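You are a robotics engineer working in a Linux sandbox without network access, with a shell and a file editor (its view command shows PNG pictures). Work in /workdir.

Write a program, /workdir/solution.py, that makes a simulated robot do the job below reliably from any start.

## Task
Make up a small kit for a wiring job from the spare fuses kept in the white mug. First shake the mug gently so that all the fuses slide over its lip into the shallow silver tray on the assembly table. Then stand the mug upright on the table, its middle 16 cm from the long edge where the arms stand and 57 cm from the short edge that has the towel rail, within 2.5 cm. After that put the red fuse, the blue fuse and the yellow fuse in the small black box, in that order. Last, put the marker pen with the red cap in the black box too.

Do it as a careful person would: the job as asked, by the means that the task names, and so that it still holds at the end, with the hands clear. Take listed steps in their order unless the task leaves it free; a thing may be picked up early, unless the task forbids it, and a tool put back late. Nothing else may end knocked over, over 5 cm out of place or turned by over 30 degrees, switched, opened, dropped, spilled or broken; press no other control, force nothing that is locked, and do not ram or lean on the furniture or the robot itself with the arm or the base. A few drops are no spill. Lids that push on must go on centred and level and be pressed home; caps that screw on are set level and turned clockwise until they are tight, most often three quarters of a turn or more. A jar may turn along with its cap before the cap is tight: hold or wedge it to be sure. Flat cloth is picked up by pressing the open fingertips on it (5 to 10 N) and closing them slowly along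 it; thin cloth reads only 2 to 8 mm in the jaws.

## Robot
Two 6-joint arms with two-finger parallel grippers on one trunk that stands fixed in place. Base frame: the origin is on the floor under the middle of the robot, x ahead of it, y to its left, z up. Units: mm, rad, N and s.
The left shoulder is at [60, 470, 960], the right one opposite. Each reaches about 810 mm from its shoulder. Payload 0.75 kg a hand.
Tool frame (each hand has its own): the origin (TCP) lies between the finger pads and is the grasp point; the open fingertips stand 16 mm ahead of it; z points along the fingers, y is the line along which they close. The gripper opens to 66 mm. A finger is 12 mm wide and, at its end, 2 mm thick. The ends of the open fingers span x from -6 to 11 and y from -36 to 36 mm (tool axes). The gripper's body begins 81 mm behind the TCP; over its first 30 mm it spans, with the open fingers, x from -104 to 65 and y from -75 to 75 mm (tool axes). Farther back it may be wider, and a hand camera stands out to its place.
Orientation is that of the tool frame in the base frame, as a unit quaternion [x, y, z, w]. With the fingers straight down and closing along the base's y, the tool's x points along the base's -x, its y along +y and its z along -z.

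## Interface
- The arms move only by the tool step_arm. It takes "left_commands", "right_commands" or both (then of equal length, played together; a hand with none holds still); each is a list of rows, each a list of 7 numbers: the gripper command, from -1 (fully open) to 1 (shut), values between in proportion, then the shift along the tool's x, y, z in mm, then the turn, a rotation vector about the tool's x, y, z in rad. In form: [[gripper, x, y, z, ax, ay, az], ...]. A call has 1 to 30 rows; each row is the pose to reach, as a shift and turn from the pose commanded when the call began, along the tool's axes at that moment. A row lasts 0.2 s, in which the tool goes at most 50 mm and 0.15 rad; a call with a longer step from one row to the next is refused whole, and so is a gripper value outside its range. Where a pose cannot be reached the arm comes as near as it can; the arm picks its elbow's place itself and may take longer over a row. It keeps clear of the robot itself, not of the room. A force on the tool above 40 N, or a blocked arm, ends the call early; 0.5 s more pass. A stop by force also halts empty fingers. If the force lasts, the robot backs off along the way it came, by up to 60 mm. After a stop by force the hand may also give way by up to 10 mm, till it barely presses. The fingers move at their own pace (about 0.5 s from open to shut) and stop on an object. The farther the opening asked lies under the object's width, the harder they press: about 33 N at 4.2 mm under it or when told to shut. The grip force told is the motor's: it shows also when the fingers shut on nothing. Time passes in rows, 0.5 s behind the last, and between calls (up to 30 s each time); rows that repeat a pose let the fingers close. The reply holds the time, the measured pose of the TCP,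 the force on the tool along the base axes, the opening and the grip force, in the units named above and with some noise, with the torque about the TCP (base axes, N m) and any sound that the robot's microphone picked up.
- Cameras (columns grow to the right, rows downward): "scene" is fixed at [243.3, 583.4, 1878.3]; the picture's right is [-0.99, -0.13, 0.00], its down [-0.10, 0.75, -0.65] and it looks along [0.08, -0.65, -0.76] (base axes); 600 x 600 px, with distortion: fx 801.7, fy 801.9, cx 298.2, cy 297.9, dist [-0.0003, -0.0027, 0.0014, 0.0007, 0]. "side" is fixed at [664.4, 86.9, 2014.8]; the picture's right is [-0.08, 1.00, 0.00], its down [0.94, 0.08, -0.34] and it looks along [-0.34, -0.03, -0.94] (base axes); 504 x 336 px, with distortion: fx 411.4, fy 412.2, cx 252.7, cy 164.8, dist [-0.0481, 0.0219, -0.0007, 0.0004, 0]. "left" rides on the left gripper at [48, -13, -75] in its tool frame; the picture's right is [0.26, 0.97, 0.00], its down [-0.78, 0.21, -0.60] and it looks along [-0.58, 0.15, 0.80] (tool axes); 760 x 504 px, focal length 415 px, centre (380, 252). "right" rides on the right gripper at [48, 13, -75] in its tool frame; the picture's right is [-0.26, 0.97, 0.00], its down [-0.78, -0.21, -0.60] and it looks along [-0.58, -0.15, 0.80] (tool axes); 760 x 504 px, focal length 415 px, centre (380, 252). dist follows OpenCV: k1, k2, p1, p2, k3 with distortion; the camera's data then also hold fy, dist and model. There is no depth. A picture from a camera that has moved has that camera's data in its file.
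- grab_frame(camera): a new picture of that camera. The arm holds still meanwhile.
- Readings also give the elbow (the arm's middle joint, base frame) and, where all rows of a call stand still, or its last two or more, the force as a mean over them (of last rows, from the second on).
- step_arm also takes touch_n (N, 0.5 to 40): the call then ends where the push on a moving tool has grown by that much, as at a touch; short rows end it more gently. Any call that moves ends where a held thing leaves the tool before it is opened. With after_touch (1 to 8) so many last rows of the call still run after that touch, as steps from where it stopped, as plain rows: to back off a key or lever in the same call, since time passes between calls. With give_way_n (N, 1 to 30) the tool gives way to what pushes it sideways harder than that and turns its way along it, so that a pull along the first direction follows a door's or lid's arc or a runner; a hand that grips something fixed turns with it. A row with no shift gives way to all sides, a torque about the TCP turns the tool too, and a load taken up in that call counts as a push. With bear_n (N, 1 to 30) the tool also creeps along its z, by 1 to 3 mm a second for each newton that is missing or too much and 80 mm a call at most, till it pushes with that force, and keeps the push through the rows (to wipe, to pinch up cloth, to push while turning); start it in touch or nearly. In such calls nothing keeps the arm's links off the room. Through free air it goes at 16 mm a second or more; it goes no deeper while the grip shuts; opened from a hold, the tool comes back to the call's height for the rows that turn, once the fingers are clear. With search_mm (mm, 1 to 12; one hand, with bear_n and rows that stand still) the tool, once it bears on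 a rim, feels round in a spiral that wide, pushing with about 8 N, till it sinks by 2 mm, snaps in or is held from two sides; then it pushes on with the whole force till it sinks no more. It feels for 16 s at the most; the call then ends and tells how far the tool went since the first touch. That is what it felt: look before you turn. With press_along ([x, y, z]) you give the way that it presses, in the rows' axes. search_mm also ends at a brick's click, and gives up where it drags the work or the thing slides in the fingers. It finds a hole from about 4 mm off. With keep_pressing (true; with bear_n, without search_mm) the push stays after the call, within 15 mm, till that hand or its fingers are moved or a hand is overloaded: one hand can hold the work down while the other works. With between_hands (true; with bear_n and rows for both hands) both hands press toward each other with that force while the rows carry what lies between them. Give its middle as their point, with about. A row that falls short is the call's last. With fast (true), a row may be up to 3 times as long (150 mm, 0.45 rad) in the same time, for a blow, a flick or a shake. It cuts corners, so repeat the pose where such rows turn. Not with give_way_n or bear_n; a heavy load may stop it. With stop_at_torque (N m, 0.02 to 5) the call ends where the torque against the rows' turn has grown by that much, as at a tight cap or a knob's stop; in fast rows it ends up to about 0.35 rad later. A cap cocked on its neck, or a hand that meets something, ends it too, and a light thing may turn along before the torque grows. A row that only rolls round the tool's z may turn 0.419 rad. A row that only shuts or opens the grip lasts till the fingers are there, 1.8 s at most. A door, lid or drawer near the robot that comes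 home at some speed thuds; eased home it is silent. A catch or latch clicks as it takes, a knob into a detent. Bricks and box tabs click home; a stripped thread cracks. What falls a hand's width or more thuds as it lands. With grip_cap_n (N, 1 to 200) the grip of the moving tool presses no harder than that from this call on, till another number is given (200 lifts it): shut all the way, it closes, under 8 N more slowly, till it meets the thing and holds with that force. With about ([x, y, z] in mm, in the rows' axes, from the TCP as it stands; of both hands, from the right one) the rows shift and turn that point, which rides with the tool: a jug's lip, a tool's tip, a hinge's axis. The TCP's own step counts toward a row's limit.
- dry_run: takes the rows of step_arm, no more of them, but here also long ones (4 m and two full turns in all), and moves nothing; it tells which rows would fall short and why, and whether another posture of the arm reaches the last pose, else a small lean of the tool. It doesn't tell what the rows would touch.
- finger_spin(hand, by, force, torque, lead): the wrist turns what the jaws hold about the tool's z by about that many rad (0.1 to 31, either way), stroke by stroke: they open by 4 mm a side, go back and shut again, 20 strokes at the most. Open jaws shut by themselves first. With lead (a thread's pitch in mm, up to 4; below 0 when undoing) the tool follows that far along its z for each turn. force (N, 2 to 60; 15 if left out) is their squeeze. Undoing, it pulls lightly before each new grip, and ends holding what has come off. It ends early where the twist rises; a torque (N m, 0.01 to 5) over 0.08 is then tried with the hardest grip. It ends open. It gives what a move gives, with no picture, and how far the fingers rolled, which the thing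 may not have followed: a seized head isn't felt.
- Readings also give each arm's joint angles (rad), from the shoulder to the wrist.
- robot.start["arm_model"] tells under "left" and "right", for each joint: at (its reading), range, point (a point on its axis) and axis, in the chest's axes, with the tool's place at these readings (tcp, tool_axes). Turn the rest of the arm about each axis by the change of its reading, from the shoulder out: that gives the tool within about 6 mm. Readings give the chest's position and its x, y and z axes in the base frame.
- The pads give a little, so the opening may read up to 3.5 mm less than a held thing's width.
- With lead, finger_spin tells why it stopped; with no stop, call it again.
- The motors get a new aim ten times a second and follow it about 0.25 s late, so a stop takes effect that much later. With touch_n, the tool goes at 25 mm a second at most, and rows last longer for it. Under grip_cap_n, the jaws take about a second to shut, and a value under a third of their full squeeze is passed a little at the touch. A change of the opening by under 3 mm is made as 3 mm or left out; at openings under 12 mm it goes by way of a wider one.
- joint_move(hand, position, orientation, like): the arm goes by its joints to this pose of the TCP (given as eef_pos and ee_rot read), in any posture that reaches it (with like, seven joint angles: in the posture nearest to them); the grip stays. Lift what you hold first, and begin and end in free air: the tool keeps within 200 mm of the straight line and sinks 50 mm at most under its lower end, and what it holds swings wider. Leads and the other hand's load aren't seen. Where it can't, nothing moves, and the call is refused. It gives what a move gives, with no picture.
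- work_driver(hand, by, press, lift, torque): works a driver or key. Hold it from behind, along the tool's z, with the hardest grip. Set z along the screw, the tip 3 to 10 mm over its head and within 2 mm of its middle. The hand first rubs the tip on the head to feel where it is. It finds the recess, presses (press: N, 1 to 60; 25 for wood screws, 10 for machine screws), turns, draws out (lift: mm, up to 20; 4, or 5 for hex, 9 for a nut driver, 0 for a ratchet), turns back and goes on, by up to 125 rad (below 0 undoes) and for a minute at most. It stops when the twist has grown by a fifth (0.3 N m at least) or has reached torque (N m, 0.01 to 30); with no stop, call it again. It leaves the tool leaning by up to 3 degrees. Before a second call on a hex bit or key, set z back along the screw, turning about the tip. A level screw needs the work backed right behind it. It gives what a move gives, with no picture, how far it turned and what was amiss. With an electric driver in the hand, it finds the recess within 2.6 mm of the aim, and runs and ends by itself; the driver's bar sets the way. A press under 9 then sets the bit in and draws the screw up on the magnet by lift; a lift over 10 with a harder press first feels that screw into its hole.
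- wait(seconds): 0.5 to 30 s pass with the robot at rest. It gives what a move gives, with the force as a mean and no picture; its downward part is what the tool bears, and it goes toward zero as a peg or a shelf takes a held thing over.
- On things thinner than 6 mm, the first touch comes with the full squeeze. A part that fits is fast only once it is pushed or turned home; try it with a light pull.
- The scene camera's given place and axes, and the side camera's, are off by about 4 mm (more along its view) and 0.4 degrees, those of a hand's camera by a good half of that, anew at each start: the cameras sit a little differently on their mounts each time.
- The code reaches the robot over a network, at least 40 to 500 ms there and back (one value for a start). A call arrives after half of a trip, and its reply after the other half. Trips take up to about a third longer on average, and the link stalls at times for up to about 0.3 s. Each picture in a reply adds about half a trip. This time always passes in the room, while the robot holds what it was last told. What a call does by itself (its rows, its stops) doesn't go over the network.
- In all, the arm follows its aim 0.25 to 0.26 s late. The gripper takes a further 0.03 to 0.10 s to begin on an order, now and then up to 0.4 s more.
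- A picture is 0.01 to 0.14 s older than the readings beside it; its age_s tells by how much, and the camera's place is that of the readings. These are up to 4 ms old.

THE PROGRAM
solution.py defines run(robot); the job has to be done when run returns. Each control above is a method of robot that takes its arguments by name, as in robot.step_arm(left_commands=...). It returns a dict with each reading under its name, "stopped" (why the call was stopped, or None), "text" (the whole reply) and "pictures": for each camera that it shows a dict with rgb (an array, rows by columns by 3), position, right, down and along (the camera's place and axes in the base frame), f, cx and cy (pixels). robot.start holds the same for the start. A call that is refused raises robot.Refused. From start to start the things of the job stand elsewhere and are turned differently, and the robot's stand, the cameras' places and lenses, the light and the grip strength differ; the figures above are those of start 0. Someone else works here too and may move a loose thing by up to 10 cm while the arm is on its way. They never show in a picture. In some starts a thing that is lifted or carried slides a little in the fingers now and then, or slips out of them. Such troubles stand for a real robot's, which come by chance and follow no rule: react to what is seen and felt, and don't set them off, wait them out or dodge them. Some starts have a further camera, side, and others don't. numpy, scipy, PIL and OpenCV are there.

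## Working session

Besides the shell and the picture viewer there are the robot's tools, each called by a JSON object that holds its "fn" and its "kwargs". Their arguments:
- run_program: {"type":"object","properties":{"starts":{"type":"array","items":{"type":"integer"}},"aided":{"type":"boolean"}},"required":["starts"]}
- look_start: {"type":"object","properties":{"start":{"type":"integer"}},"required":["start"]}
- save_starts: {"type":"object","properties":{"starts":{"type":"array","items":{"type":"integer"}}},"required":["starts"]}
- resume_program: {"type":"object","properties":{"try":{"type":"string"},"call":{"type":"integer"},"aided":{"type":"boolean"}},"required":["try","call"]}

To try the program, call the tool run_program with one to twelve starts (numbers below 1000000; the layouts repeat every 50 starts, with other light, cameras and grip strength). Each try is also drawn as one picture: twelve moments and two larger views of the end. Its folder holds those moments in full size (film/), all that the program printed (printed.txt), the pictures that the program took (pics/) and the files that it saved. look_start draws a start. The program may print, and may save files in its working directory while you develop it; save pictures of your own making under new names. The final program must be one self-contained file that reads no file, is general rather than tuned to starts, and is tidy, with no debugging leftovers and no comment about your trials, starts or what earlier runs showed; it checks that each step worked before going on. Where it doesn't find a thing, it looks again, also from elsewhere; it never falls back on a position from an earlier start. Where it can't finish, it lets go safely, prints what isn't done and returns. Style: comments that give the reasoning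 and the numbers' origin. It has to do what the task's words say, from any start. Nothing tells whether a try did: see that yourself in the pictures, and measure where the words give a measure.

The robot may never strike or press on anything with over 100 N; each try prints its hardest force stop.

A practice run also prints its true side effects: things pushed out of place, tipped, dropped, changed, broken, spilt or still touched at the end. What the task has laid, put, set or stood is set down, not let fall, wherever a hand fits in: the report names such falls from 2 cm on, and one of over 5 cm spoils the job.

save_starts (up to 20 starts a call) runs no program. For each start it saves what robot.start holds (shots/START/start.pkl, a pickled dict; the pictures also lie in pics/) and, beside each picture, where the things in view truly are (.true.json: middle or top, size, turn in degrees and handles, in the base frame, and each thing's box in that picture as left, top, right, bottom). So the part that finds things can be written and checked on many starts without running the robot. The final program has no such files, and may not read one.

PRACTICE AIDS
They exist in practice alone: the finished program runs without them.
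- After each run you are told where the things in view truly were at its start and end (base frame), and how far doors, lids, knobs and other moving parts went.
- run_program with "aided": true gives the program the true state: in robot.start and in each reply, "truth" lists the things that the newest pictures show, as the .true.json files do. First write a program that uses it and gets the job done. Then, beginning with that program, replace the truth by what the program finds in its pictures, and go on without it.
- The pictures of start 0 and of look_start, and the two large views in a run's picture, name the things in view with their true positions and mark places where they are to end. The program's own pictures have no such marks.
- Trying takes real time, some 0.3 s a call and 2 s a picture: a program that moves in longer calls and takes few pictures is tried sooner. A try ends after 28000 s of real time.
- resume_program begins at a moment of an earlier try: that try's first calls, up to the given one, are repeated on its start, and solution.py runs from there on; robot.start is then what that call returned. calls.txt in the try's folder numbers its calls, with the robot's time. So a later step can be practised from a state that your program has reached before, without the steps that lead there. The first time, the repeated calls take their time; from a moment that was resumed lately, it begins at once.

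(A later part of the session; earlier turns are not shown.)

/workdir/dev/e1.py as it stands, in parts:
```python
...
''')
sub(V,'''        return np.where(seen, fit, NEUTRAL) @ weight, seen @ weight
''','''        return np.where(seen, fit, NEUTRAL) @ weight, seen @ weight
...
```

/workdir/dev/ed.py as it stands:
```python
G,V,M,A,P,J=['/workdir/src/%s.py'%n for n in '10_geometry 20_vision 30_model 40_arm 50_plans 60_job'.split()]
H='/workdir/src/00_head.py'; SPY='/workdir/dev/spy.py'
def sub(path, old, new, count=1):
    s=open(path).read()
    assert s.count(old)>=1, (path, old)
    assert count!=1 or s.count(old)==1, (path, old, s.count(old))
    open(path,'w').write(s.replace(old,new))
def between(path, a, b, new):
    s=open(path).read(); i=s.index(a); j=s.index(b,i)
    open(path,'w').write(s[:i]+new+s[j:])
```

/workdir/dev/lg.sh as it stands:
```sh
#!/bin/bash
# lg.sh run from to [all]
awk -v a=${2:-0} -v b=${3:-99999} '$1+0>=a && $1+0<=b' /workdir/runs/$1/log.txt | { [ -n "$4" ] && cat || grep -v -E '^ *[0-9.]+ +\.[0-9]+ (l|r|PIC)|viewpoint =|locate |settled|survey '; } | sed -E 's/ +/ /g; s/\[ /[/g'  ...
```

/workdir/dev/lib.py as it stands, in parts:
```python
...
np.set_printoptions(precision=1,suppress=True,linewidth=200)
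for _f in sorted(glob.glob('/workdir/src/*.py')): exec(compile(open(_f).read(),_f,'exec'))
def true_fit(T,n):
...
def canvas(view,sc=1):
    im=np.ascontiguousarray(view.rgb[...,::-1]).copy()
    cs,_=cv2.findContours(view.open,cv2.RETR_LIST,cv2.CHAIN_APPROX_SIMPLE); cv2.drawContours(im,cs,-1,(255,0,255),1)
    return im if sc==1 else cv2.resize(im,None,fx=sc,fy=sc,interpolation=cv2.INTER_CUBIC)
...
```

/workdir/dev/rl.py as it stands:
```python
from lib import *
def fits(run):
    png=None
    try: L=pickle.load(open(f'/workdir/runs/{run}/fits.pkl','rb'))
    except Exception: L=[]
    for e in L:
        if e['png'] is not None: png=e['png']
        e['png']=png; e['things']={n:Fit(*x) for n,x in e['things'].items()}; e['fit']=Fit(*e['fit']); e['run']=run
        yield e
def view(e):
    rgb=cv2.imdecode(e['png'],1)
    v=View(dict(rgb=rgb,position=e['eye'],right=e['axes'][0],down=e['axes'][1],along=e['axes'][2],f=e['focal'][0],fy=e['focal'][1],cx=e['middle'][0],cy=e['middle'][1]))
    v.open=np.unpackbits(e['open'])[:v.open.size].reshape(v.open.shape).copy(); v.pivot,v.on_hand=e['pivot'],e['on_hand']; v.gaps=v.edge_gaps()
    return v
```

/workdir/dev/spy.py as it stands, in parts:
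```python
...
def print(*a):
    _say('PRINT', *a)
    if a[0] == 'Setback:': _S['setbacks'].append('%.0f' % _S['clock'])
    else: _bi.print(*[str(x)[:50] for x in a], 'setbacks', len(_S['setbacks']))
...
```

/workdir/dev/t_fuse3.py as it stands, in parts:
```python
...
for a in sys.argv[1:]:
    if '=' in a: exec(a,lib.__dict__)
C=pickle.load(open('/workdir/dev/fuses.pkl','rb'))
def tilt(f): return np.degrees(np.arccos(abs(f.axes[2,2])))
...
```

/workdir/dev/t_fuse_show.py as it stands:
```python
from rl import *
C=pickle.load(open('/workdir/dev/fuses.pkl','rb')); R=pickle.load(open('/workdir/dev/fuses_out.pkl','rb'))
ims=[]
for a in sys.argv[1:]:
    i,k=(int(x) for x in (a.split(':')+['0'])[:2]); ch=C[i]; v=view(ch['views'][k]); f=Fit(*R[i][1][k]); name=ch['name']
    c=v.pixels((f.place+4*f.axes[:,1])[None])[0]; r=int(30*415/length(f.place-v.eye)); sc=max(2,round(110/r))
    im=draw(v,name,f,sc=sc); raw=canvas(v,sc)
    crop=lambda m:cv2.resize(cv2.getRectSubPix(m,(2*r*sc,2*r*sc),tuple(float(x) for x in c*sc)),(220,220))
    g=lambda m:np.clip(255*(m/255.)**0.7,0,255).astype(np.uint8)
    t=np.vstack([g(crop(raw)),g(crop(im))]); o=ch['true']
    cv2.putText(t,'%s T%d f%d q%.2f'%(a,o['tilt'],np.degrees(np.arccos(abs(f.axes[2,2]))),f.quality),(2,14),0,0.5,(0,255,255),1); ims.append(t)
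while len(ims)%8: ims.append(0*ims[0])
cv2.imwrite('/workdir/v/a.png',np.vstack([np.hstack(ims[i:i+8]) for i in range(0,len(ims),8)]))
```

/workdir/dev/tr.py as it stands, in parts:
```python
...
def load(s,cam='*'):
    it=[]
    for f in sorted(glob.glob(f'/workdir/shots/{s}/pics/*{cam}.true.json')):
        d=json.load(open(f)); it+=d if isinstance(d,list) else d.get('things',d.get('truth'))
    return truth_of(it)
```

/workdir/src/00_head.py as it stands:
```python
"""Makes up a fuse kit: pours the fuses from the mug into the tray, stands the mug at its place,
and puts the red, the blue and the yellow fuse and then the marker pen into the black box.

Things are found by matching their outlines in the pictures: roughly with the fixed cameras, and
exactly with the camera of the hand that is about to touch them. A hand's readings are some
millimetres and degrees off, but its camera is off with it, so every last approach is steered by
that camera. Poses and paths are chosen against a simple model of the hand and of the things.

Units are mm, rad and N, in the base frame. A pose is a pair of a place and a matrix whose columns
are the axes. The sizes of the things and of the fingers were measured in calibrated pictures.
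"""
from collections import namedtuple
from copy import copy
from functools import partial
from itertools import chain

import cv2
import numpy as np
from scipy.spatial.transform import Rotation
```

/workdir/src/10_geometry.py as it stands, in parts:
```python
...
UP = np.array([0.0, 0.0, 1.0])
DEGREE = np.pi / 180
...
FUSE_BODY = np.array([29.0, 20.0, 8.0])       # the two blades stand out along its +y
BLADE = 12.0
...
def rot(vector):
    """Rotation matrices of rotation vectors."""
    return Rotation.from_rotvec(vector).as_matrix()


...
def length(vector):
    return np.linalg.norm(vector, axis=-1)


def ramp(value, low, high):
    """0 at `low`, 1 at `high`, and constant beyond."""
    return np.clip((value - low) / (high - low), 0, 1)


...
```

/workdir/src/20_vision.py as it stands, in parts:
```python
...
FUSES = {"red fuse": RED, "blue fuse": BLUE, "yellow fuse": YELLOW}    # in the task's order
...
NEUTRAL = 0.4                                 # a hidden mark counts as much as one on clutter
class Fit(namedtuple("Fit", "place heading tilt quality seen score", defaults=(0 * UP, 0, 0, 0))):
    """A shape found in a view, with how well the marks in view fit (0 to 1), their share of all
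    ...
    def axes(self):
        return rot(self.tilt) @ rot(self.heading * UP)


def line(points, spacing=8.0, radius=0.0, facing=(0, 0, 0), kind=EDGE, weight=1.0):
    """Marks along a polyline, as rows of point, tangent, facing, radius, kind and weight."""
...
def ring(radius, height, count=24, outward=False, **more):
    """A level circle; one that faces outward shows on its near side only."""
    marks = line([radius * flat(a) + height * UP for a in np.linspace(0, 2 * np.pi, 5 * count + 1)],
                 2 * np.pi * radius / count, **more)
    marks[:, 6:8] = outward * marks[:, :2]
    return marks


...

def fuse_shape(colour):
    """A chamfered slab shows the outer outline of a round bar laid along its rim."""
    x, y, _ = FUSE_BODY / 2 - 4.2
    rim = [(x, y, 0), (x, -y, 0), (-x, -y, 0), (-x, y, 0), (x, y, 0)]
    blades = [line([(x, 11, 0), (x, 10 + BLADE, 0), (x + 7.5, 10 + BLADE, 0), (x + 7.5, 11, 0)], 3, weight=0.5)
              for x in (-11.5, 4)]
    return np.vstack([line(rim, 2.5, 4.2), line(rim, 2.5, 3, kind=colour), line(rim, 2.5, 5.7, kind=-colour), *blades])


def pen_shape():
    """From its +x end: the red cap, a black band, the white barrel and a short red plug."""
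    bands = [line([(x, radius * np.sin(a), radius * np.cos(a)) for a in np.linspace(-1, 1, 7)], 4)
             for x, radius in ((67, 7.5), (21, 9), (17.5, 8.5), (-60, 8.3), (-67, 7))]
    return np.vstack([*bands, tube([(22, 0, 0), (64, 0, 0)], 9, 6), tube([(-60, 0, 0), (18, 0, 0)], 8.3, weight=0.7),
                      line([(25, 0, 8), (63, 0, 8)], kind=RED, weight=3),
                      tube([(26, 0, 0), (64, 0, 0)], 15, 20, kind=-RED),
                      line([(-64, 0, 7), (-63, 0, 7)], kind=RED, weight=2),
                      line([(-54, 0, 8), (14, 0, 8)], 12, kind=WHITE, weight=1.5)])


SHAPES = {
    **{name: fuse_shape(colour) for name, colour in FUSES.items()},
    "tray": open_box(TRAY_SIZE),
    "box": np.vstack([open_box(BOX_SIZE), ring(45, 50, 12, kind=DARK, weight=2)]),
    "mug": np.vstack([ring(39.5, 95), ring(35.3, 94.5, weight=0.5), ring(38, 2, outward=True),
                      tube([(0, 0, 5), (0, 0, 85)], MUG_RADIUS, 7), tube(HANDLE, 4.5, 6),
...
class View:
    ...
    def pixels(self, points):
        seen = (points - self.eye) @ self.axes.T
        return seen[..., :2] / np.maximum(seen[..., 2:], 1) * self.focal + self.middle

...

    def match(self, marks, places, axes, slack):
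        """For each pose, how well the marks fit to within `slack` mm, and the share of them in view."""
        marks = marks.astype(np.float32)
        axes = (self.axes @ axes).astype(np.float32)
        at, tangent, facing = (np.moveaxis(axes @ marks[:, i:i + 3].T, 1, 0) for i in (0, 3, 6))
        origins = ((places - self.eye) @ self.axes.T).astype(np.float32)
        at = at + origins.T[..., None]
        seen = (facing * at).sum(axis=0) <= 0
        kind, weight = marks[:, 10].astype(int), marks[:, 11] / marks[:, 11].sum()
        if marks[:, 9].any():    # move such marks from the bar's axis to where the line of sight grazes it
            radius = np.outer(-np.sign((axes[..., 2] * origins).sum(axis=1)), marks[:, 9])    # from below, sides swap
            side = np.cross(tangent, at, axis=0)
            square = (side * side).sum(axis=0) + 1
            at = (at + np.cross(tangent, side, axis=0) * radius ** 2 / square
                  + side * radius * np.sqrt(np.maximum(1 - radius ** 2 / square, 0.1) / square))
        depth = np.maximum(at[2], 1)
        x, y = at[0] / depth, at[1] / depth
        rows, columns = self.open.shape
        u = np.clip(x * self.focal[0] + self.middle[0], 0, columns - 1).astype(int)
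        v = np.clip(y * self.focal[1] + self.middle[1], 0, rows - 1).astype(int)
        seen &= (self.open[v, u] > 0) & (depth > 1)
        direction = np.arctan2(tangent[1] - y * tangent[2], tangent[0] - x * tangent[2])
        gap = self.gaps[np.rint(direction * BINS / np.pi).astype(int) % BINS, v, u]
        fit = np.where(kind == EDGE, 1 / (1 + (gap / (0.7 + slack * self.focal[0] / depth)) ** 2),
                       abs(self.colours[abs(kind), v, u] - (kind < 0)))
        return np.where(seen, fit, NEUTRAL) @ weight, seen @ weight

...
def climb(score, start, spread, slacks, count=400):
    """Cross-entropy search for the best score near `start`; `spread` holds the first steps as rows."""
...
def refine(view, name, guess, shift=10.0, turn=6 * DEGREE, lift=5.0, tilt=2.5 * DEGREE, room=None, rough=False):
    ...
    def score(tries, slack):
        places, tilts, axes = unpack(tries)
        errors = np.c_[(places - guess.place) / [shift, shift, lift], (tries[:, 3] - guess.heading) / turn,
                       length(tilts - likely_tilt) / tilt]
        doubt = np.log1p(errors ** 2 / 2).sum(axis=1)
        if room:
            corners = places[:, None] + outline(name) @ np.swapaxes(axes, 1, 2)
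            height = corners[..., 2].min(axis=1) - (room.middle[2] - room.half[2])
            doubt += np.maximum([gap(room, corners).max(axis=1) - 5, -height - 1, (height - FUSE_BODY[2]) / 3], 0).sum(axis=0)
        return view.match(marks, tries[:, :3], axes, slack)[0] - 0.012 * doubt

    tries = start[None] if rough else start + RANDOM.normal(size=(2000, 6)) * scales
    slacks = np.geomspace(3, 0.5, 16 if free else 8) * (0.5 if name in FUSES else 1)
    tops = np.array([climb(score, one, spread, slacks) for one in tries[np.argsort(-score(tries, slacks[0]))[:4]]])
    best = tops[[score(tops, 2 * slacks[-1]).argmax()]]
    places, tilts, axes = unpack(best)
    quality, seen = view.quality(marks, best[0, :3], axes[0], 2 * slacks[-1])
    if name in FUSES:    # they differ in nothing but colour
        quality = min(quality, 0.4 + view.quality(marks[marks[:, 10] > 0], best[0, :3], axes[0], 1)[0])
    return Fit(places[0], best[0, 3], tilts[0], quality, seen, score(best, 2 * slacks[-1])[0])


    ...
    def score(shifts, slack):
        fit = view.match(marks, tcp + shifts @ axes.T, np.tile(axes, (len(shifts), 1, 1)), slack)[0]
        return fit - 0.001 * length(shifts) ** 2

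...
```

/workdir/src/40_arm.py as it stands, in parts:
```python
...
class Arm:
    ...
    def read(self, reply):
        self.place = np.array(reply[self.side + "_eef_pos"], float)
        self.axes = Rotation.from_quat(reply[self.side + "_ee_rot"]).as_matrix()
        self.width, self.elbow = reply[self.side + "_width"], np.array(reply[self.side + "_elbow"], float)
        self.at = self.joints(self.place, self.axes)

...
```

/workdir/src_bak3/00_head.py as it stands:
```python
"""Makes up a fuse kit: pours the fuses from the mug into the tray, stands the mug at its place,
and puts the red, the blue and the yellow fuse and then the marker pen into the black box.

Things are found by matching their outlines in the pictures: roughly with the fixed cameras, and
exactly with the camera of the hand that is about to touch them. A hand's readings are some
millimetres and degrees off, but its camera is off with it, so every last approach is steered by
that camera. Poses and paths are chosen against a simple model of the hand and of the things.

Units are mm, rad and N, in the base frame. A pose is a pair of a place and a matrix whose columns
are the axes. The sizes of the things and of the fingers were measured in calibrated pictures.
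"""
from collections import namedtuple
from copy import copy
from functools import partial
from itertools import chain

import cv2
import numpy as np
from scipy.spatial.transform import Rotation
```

View /workdir/v/a.png

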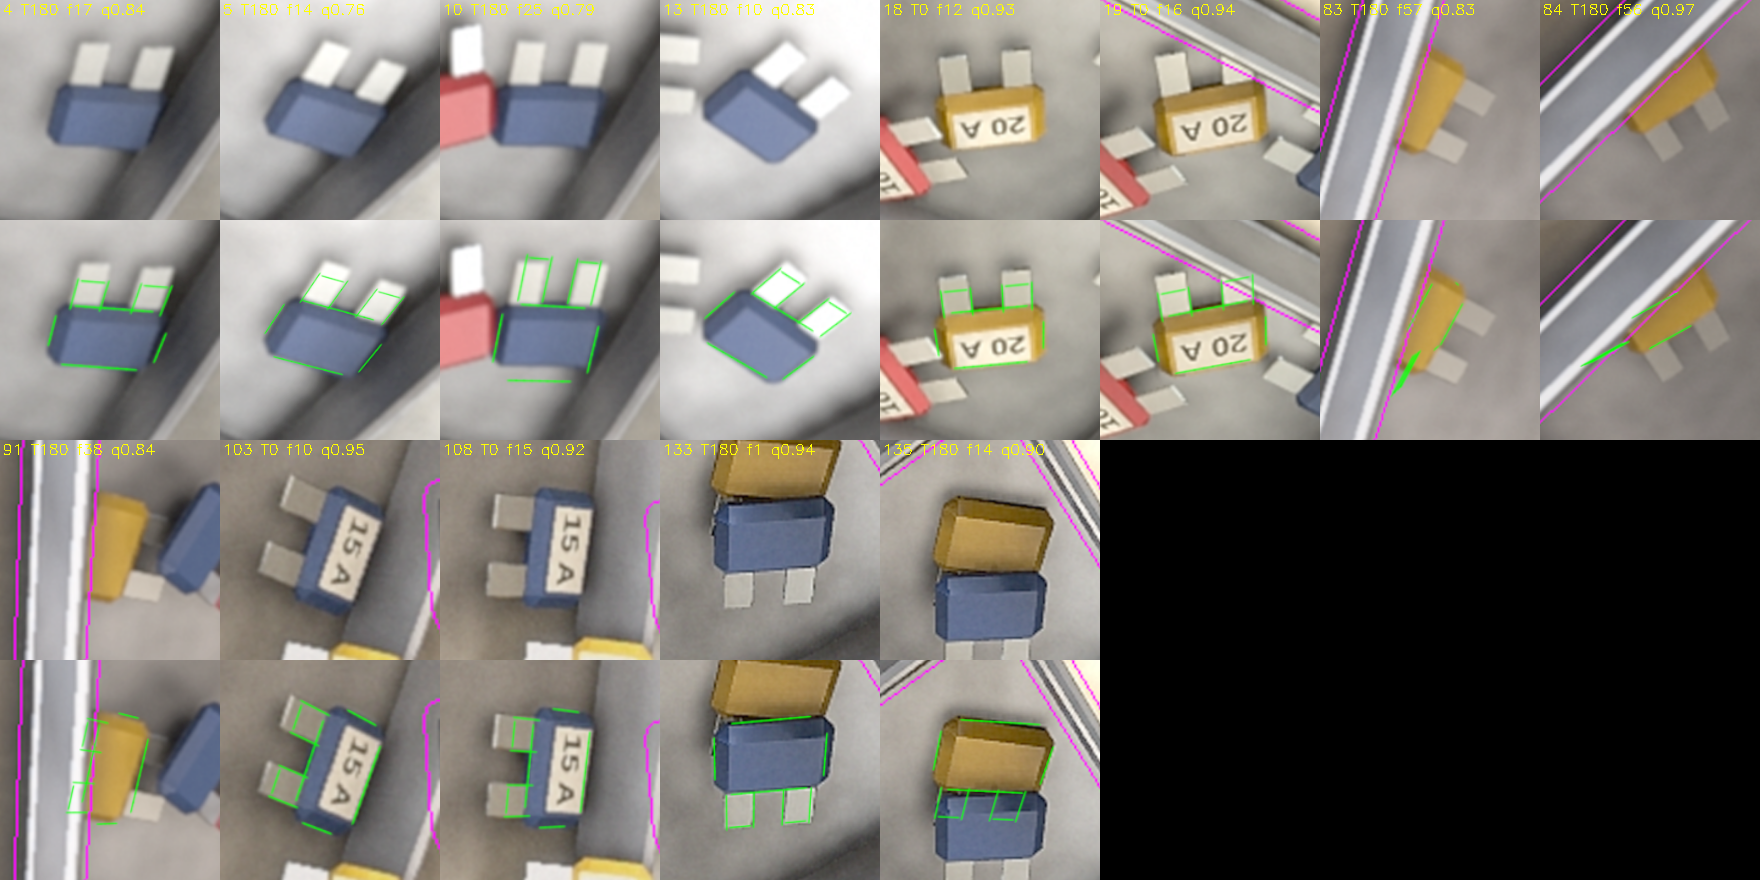

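```bash
cd /workdir/dev; export OMP_NUM_THREADS=1 OPENBLAS_NUM_THREADS=1; cat > t_geo.py <<'E'
from rl import *
from scipy.optimize import minimize
from scipy.ndimage import map_coordinates
C=pickle.load(open('/workdir/dev/fuses.pkl','rb')); R=pickle.load(open('/workdir/dev/fuses_out.pkl','rb'))
def edges(X=14.5,Y=10,Z=4,c=3,bi=4,bo=11.5,bl=22):
    E=[]
    for sx in(-1,1):
        for sz in(-1,1):
            E.append(((sx*(X-c),-(Y-c),sz*Z),(sx*(X-c),Y-c,sz*Z),(0,0,sz),(sx,0,sz)))
            E.append(((sx*X,-(Y-c),sz*(Z-c)),(sx*X,Y-c,sz*(Z-c)),(sx,0,0),(sx,0,sz)))
            E.append(((-(X-c),sx*(Y-c),sz*Z),(X-c,sx*(Y-c),sz*Z),(0,0,sz),(0,sx,sz)))
            E.append(((-(X-c),sx*Y,sz*(Z-c)),(X-c,sx*Y,sz*(Z-c)),(0,sx,0),(0,sx,sz)))
        for a,b in(((bi,Y),(bi,bl)),((bo,Y),(bo,bl)),((bi,bl),(bo,bl))): E.append(((sx*a[0],a[1],0),(sx*b[0],b[1],0),(0,0,1),(0,0,-1)))
    return np.array(E,float)
cand=sorted([(length(Fit(*r[1][-1]).place-C[i]['views'][len(r[1])-1]['eye']),i) for i,r in enumerate(R) if len(r[1])==3 and r[0][0]<5 and r[0][7]>0.93])
ims=[];seen=set()
for d,i in cand:
    ch=C[i]
    if ch['run'] in seen: continue
    seen.add(ch['run']); v=view(ch['views'][2]); f=Fit(*R[i][1][2])
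    g=np.sqrt(sum((cv2.Sobel(v.logs,cv2.CV_32F,*o)**2).sum(2) for o in((1,0),(0,1)))); g=np.minimum(g,1.5)**0.6
    def proj(p):
        E=edges(c=p[6],bi=p[7],bo=p[8],bl=p[9]); A=rot(p[3:6]/20)@f.axes; o=f.place+p[:3]
        P=o+E[:,:2]@A.T; vis=(((E[:,2:]@A.T)*(P[:,:1]-v.eye)).sum(-1)<0).any(1)
        return P,vis
    p0=np.r_[np.zeros(6),3,4,11.5,22]; vis=proj(p0)[1]
    def cost(p,gg):
        P=proj(p)[0][vis]; s=np.linspace(0.05,0.95,14)[:,None,None]; px=v.pixels(P[:,0]*s+P[:,1]*(1-s))-0.5
        return -map_coordinates(gg,[px[...,1].ravel(),px[...,0].ravel()],order=1).mean()+1e-4*((p-p0)**2).sum()
    p=p0
    for sg in(2,1,0.5): p=minimize(cost,p,args=(cv2.GaussianBlur(g,(0,0),sg),),method='Powell' if sg<0 else 'BFGS',options=dict(eps=0.03)).x
    A=rot(p[3:6]/20)@f.axes
    print(i,ch['run'],'d %.0f'%d,'c,bi,bo,bl',p[6:],'shift',p[:3],'tilt %.1f -> %.1f'%(np.degrees(np.arccos(abs(f.axes[2,2]))),np.degrees(np.arccos(abs(A[2,2])))))
    sc=3; im=canvas(v,sc); im=np.clip(255*(im/255.)**0.7,0,255).astype(np.uint8); P,vis=proj(p)
    for a,b in (v.pixels(P[vis])*sc-0.5)*16: cv2.line(im,tuple(a.astype(int)),tuple(b.astype(int)),(0,255,0),1,cv2.LINE_AA,4)
    c=v.pixels((f.place+5*f.axes[:,1])[None])[0]*sc; ims.append(cv2.getRectSubPix(im,(440,400),tuple(float(x) for x in c)))
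    if len(ims)==8: break
cv2.imwrite('/workdir/v/a.png',np.vstack([np.hstack(ims[:4]),np.hstack(ims[4:8])]))
E
python t_geo.py
```

```text
69 018_start2 d 113 c,bi,bo,bl [ 3.   4.3 11.6 22.3] shift [-0.2 -0.3  0.4] tilt 3.1 -> 1.8
81 018_start28 d 116 c,bi,bo,bl [ 3.1  4.  11.9 20.8] shift [ 1.1  0.1 -0.1] tilt 2.0 -> 4.5
133 018_start8 d 118 c,bi,bo,bl [ 2.9  4.2 11.7 22. ] shift [-0.1 -0.   0.2] tilt 0.9 -> 0.8
7 018_start1 d 121 c,bi,bo,bl [ 3.   4.2 12.  21.9] shift [-0.5 -0.2  0.8] tilt 7.8 -> 4.1
2 018_start0 d 122 c,bi,bo,bl [ 3.5  4.2 11.6 21.7] shift [-0.4 -0.1  0.2] tilt 4.9 -> 5.7
126 018_start47 d 122 c,bi,bo,bl [ 3.8  4.1 12.3 21.7] shift [0.  0.8 1.2] tilt 3.0 -> 5.8
40 018_start19 d 123 c,bi,bo,bl [ 2.9  4.  12.3 21.7] shift [-0.3 -0.6  1. ] tilt 2.7 -> 1.7
76 018_start20 d 124 c,bi,bo,bl [ 4.1  3.9 11.9 22.3] shift [-0.8 -0.7  1.5] tilt 2.0 -> 2.3
```

View /workdir/v/a.png

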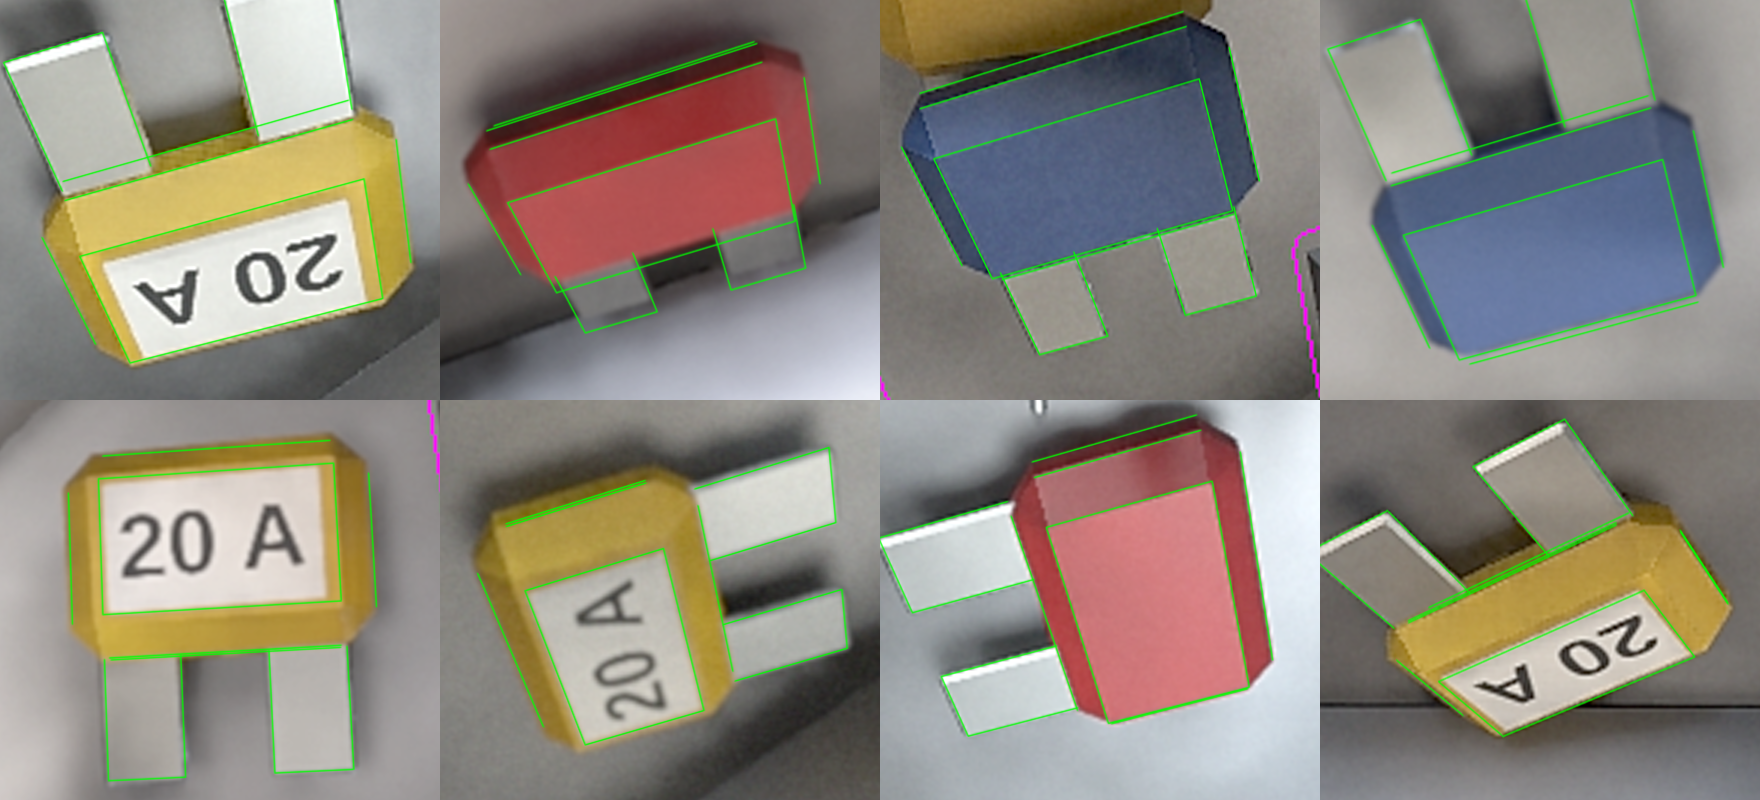

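```bash
cd /workdir/dev; export OMP_NUM_THREADS=1 OPENBLAS_NUM_THREADS=1; python - <<'E'
from ed import *
between(V,"def fuse_shape(colour):","def pen_shape():",'''FP = dict(r=3.9, rin=2.2, rout=5.5, wend=1.0, wside=0.5, wface=0.0, hidden=0.7, graze=0.2, rest=0.03, wcol=1.0)
def fuse_shape(colour):
    """The chamfered slab shows the outer outline of a round bar laid along its rim."""
    x, y, _ = FUSE_BODY / 2 - 4.1
    rim = np.array([(x, y, 0), (x, -y, 0), (-x, -y, 0), (-x, y, 0), (x, y, 0)])
    marks = [line(rim, 2.5, FP['r']), line(rim, 2.5, FP['rin'], kind=colour, weight=FP['wcol']), line(rim, 2.5, FP['rout'], kind=-colour, weight=FP['wcol'])]
    for face in (UP, -UP):
        if FP['wface']: marks.append(line(rim + 4 * face + 0.5 * np.sign(rim), 4, facing=face, weight=FP['wface']))
        for x in (-11.8, 4.1):
            blade = [(x, 13, 0), (x, 10 + BLADE, 0), (x + 7.7, 10 + BLADE, 0), (x + 7.7, 13, 0)]
            marks += [line(blade[:2], 3, facing=face, weight=FP['wside']), line(blade[2:], 3, facing=face, weight=FP['wside']), line(blade[1:3], 3, facing=face, weight=FP['wend'])]
    return np.vstack(marks)


''')
sub(V,"marks[:, 6:8] = outward * marks[:, :2]","marks[:, 6:8] = outward * marks[:, :2] / radius")
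sub(V,"    def match(self, marks, places, axes, slack):","    def match(self, marks, places, axes, slack, hidden=NEUTRAL):")
sub(V,"        seen = (facing * at).sum(axis=0) <= 0\n","        shown = (facing * at).sum(axis=0) <= -FP['graze'] * marks[:, 6:9].any(axis=1) * at[2]\n")
sub(V,"        seen &= (self.open[v, u] > 0) & (depth > 1)\n","        seen = shown & (self.open[v, u] > 0) & (depth > 1)\n")
sub(V,"return np.where(seen, fit, NEUTRAL) @ weight, seen @ weight","return np.where(seen, fit, np.where(shown, hidden, NEUTRAL)) @ weight, seen @ weight")
sub(V,'''        errors = np.c_[(places - guess.place) / [shift, shift, lift], (tries[:, 3] - guess.heading) / turn,
                       length(tilts - likely_tilt) / tilt]
        doubt = np.log1p(errors ** 2 / 2).sum(axis=1)
''','''        errors = np.c_[(places - guess.place) / [shift, shift, lift], (tries[:, 3] - guess.heading) / turn,
                       length(tilts - likely_tilt) / tilt * (not (rough and name in FUSES))]
        doubt = np.log1p(errors ** 2 / 2).sum(axis=1)
        if name in FUSES:
            lean = np.arccos(abs(axes[:, 2]).max(axis=1).clip(0, 1))
            doubt += FP['rest'] / 0.012 * (ramp(lean, 2 * DEGREE, 12 * DEGREE) + 0.5 * (abs(axes[:, 2, 2]) < 0.7))
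''')
sub(V,"return view.match(marks, tries[:, :3], axes, slack)[0] - 0.012 * doubt","return view.match(marks, tries[:, :3], axes, slack, FP['hidden'] if name in FUSES else NEUTRAL)[0] - 0.012 * doubt")
sub(V,"    tops = np.array([climb(score, one, spread, slacks) for one in tries[np.argsort(-score(tries, slacks[0]))[:4]]])\n",
"    tries = tries[np.argsort(-score(tries, slacks[0]))[:4]]\n    tries[-1] = start\n    tops = np.array([climb(score, one, spread, slacks) for one in tries])\n")
s=open('t_fuse3.py').read()
s=s.replace("    if '=' in a: exec(a,lib.__dict__)\n","    k,x=a.split('='); lib.FP[k]=float(x)\nfor n,c in FUSES.items(): lib.SHAPES[n]=lib.fuse_shape(c)\nprint(sys.argv[1:])\n")
open('t_fuse3.py','w').write(s)
E
time python t_fuse3.py; python t_fuse3.py wface=0.5
```

```text
[]
none 0 time 1.7
 0- 5 n 50 | tilt>10:  2 med 1.9 | pos>6: 10 med 3.2 | q min 0.82 med 0.96 || close n35 tilt>10:  0 med 1.7 pos>12:  5 med 6.8 q min 0.76
 5-35 n 24 | tilt>10: 11 med 4.9 | pos>6:  5 med 4.1 | q min 0.78 med 0.92 || close n 6 tilt>10:  1 med 1.8 pos>12:  0 med 7.0 q min 0.60
35-85 n 15 | tilt>10:  2 med 1.8 | pos>6:  7 med 5.9 | q min 0.86 med 0.95 || close n 8 tilt>10:  1 med 1.7 pos>12:  2 med 6.5 q min 0.74
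85-91 n 49 | tilt>10:  5 med 1.7 | pos>6: 17 med 4.3 | q min 0.72 med 0.92 || close n17 tilt>10:  1 med 0.9 pos>12:  3 med 9.0 q min 0.63
bad [8, 10, 20, 21, 22, 23, 26, 31, 36, 37, 38, 41, 45, 51, 53, 62, 66, 71, 72, 73, 80, 89, 91, 93, 94, 100, 108, 109, 118, 119, 122, 128, 129, 131, 134, 135] close [26, 30, 45, 51, 80, 97]
['wface=0.5']
none 0 time 2.0
 0- 5 n 50 | tilt>10:  1 med 2.0 | pos>6: 10 med 3.2 | q min 0.76 med 0.93 || close n35 tilt>10:  0 med 1.6 pos>12:  5 med 7.0 q min 0.77
 5-35 n 24 | tilt>10:  7 med 2.7 | pos>6:  5 med 4.0 | q min 0.78 med 0.90 || close n 6 tilt>10:  2 med 2.6 pos>12:  0 med 7.1 q min 0.57
35-85 n 15 | tilt>10:  2 med 1.5 | pos>6:  6 med 4.7 | q min 0.84 med 0.93 || close n 8 tilt>10:  1 med 1.9 pos>12:  3 med 9.9 q min 0.82
85-91 n 49 | tilt>10:  4 med 1.7 | pos>6: 10 med 3.7 | q min 0.71 med 0.90 || close n17 tilt>10:  0 med 0.7 pos>12:  5 med 7.1 q min 0.76
bad [3, 36, 37, 38, 41, 45, 46, 53, 56, 66, 73, 80, 81, 88, 89, 91, 93, 94, 100, 107, 109, 115, 118, 119, 122, 135] close [45, 46, 53, 80, 97, 115]
real	3m35.300s
user	6m48.295s
sys	0m5.580s
```

```bash
cd /workdir/dev; export OMP_NUM_THREADS=1 OPENBLAS_NUM_THREADS=1; python t_fuse_show.py 3 36 37 38 41 45 46 53 56 66 73 80 81 88 89 91 93 100 107 109 115 118 122 135; python - <<'E'
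import pickle,numpy as np,sys
from rl import *
R=pickle.load(open('fuses_out.pkl','rb')); C=pickle.load(open('fuses.pkl','rb'))
for i in (3,36,37,38,41,45,46,53,56,66,73,80,81,88,89,91,93,100,107,109,115,118,122,135):
    f=Fit(*R[i][1][0]); print(i,(f.place+6*f.axes[:,1]-C[i]['off']-C[i]['true']['centre']).round().astype(int).tolist(),end='; ')
E
```

```text
3 [-1, 0, 1]; 36 [-5, 3, -3]; 37 [-3, -3, 7]; 38 [-4, -3, 8]; 41 [-2, -2, 8]; 45 [-2, -4, 2]; 46 [-6, -9, -1]; 53 [7, 8, 8]; 56 [-8, -8, 1]; 66 [1, 3, 2]; 73 [-1, 2, 10]; 80 [-4, 1, 9]; 81 [-2, 2, 8]; 88 [-3, -3, 8]; 89 [7, 3, -3]; 91 [-9, -1, 11]; 93 [0, -1, 4]; 100 [-1, 5, 8]; 107 [-5, 1, 7]; 109 [-1, 7, 2]; 115 [12, 7, -1]; 118 [-2, -3, 2]; 122 [-13, -18, 4]; 135 [-12, -7, 5]; 
```

View /workdir/v/a.png

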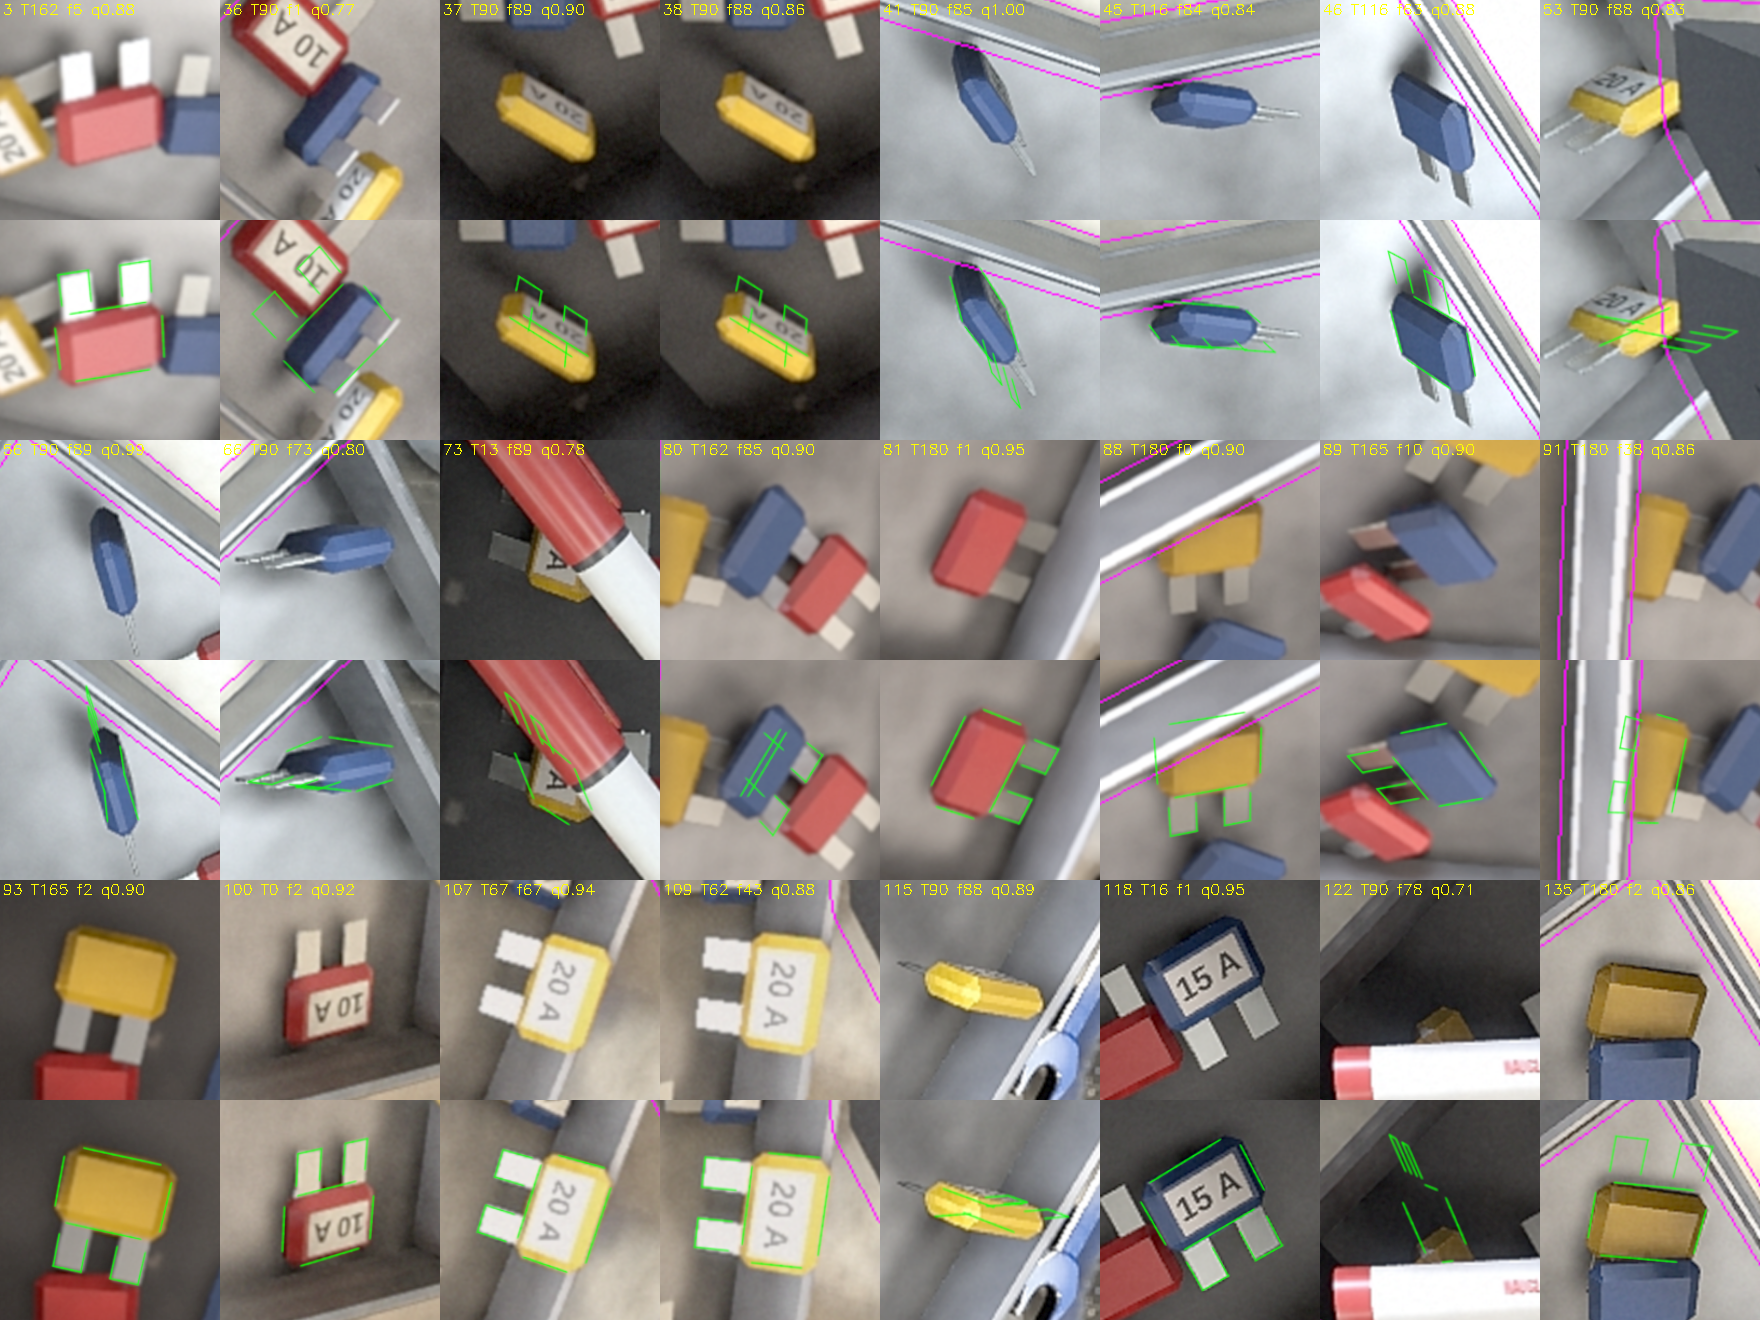

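```bash
cd /workdir/dev; export OMP_NUM_THREADS=1 OPENBLAS_NUM_THREADS=1; python - <<'E'
from ed import *
sub(V,"wface=0.0, hidden","wface=0.5, wall=0.0, hidden")
sub(V,"            marks += [line(blade[:2], 3, facing=face, weight=FP['wside']), line(blade[2:], 3, facing=face, weight=FP['wside']), line(blade[1:3], 3, facing=face, weight=FP['wend'])]\n",
"""            marks += [line(blade[1:3], 3, facing=face, weight=FP['wend'])]
            if FP['wside']: marks += [line(blade[:2], 3, facing=face, weight=FP['wside']), line(blade[2:], 3, facing=face, weight=FP['wside'])]
            if FP['wall'] and face[2] > 0: marks += [line(blade[:2], 3, weight=FP['wall']), line(blade[2:], 3, weight=FP['wall'])]
""")
E
mkdir -p /tmp/snap && rm -rf /tmp/snap/src && cp -r ../src /tmp/snap/src
sed -i "s#sorted(glob.glob('/workdir/src/\*.py'))#sorted(glob.glob(__import__('os').environ.get('SRC','/workdir/src')+'/*.py'))#" lib.py
(SRC=/tmp/snap/src; export SRC; for v in "wside=0 wall=0.5" "wside=0 wall=0.5 rest=0.02" "wside=0 wall=0.5 graze=0.1" "wside=0 wall=0.5 hidden=0.6" "wside=0 wall=0.5 wcol=0.6" "wside=0 wall=0.7 wend=0.6 wface=0.8"; do python t_fuse3.py $v; done > /tmp/tune1.txt 2>&1 &) ; sleep 1; cd ..; W=170 dev/lg.sh 018_start17 158 215 all | cut -c1-150 | tail -32 | head -24
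```

```text
 174.4 .69 r 16 [480.3 -41.7 1045. ] F [-21. -19. -11.] w 65.9 0.1 J [66 69 140] 
 176.2 .70 r 4 [480.9 -41.4 1045.3] F [-0. 1. 3.] w 44.0 0.1 J [66 69 140] 
 177.8 .71 r 4 [482.1 -39.2 1027.6] F [5. 3. 8.] w 44.0 0.1 J [66 74 135] 
 177.8 .72 PIC right
 177.8 #30 refine red fuse [496.4 -27.1 933.1] h 356 tilt [-0.7 60.9] q 0.92 seen 1.00 ERR [2.6 -1.2 -5.3] yaw -5.8 ttilt 59 0.6s
 181.7 .73 r 7 [491.1 -26. 996.5] F [3. 3. 6.] w 44.0 0.0 J [74 71 131] 
 181.7 .74 PIC right
 181.7 #31 refine red fuse [494.2 -24.9 933.1] h 357 tilt [-1.5 64.3] q 0.96 seen 1.00 ERR [0.3 1.1 -5.3] yaw -5.2 ttilt 59 0.6s
 181.7 steer = [490.7 -19.8 960.2] [] 
 185.1 .75 r 4 [490.9 -25.7 995.7] F [1. 1. 5.] w 0.0 16.7 J [74 71 131] 
 186.8 .76 r 4 [490.2 -21. 989.3] F [-16. -15. -4.] w 0.0 16.2 J [77 67 133] 
 189.6 .77 r 10 [490.2 -20.6 980.5] F [19. 19. 3.] w 0.0 17.0 J [77 71 130] 
 190.8 .78 r 2 [490.9 -19.8 979.4] F [25. 23. 6.] w 0.0 17.0 J [77 71 129] 
 192.4 .79 r 4 [489.6 -19.6 969.9] F [25. 22. 5.] w 0.0 16.5 J [75 77 124] 
 195.1 .80 r 9 [489.8 -18.9 967.3] F [14. 12. 14.] w 0.0 16.4 J [75 79 122] 
 196.7 .81 r 4 [489.6 -18.4 967. ] F [-19. -16. 2.] w 0.0 16.6 J [75 79 122] 
 197.8 .82 r 2 [489.5 -18.2 966.6] F [0. 1. 14.] w 0.0 16.6 J [75 79 122] 
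 199.1 .83 r 2 [490.1 -17.3 966.1] F [6. 6. 16.] w 0.0 16.4 J [75 79 122] 
 201.3 .84 r 7 [491.5 -18.1 960.1] F [-15. -15. -6.] w 0.0 16.8 J [77 78 122] 
 201.3 press = 13.9 | off [0.8 1.7 7.9]
 202.9 .85 r 4 [490.9 -16.9 954.1] F [17. 15. 10.] w 0.0 16.5 J [76 80 120] 
 202.9 PRINT Setback: the right arm can't reach that far
 202.9 recover 
 204.5 .86 l 4 [300.8 474.1 1166.4] F [0. 1. -0.] w 34.0 0.1 J [-34 156 191] 
```

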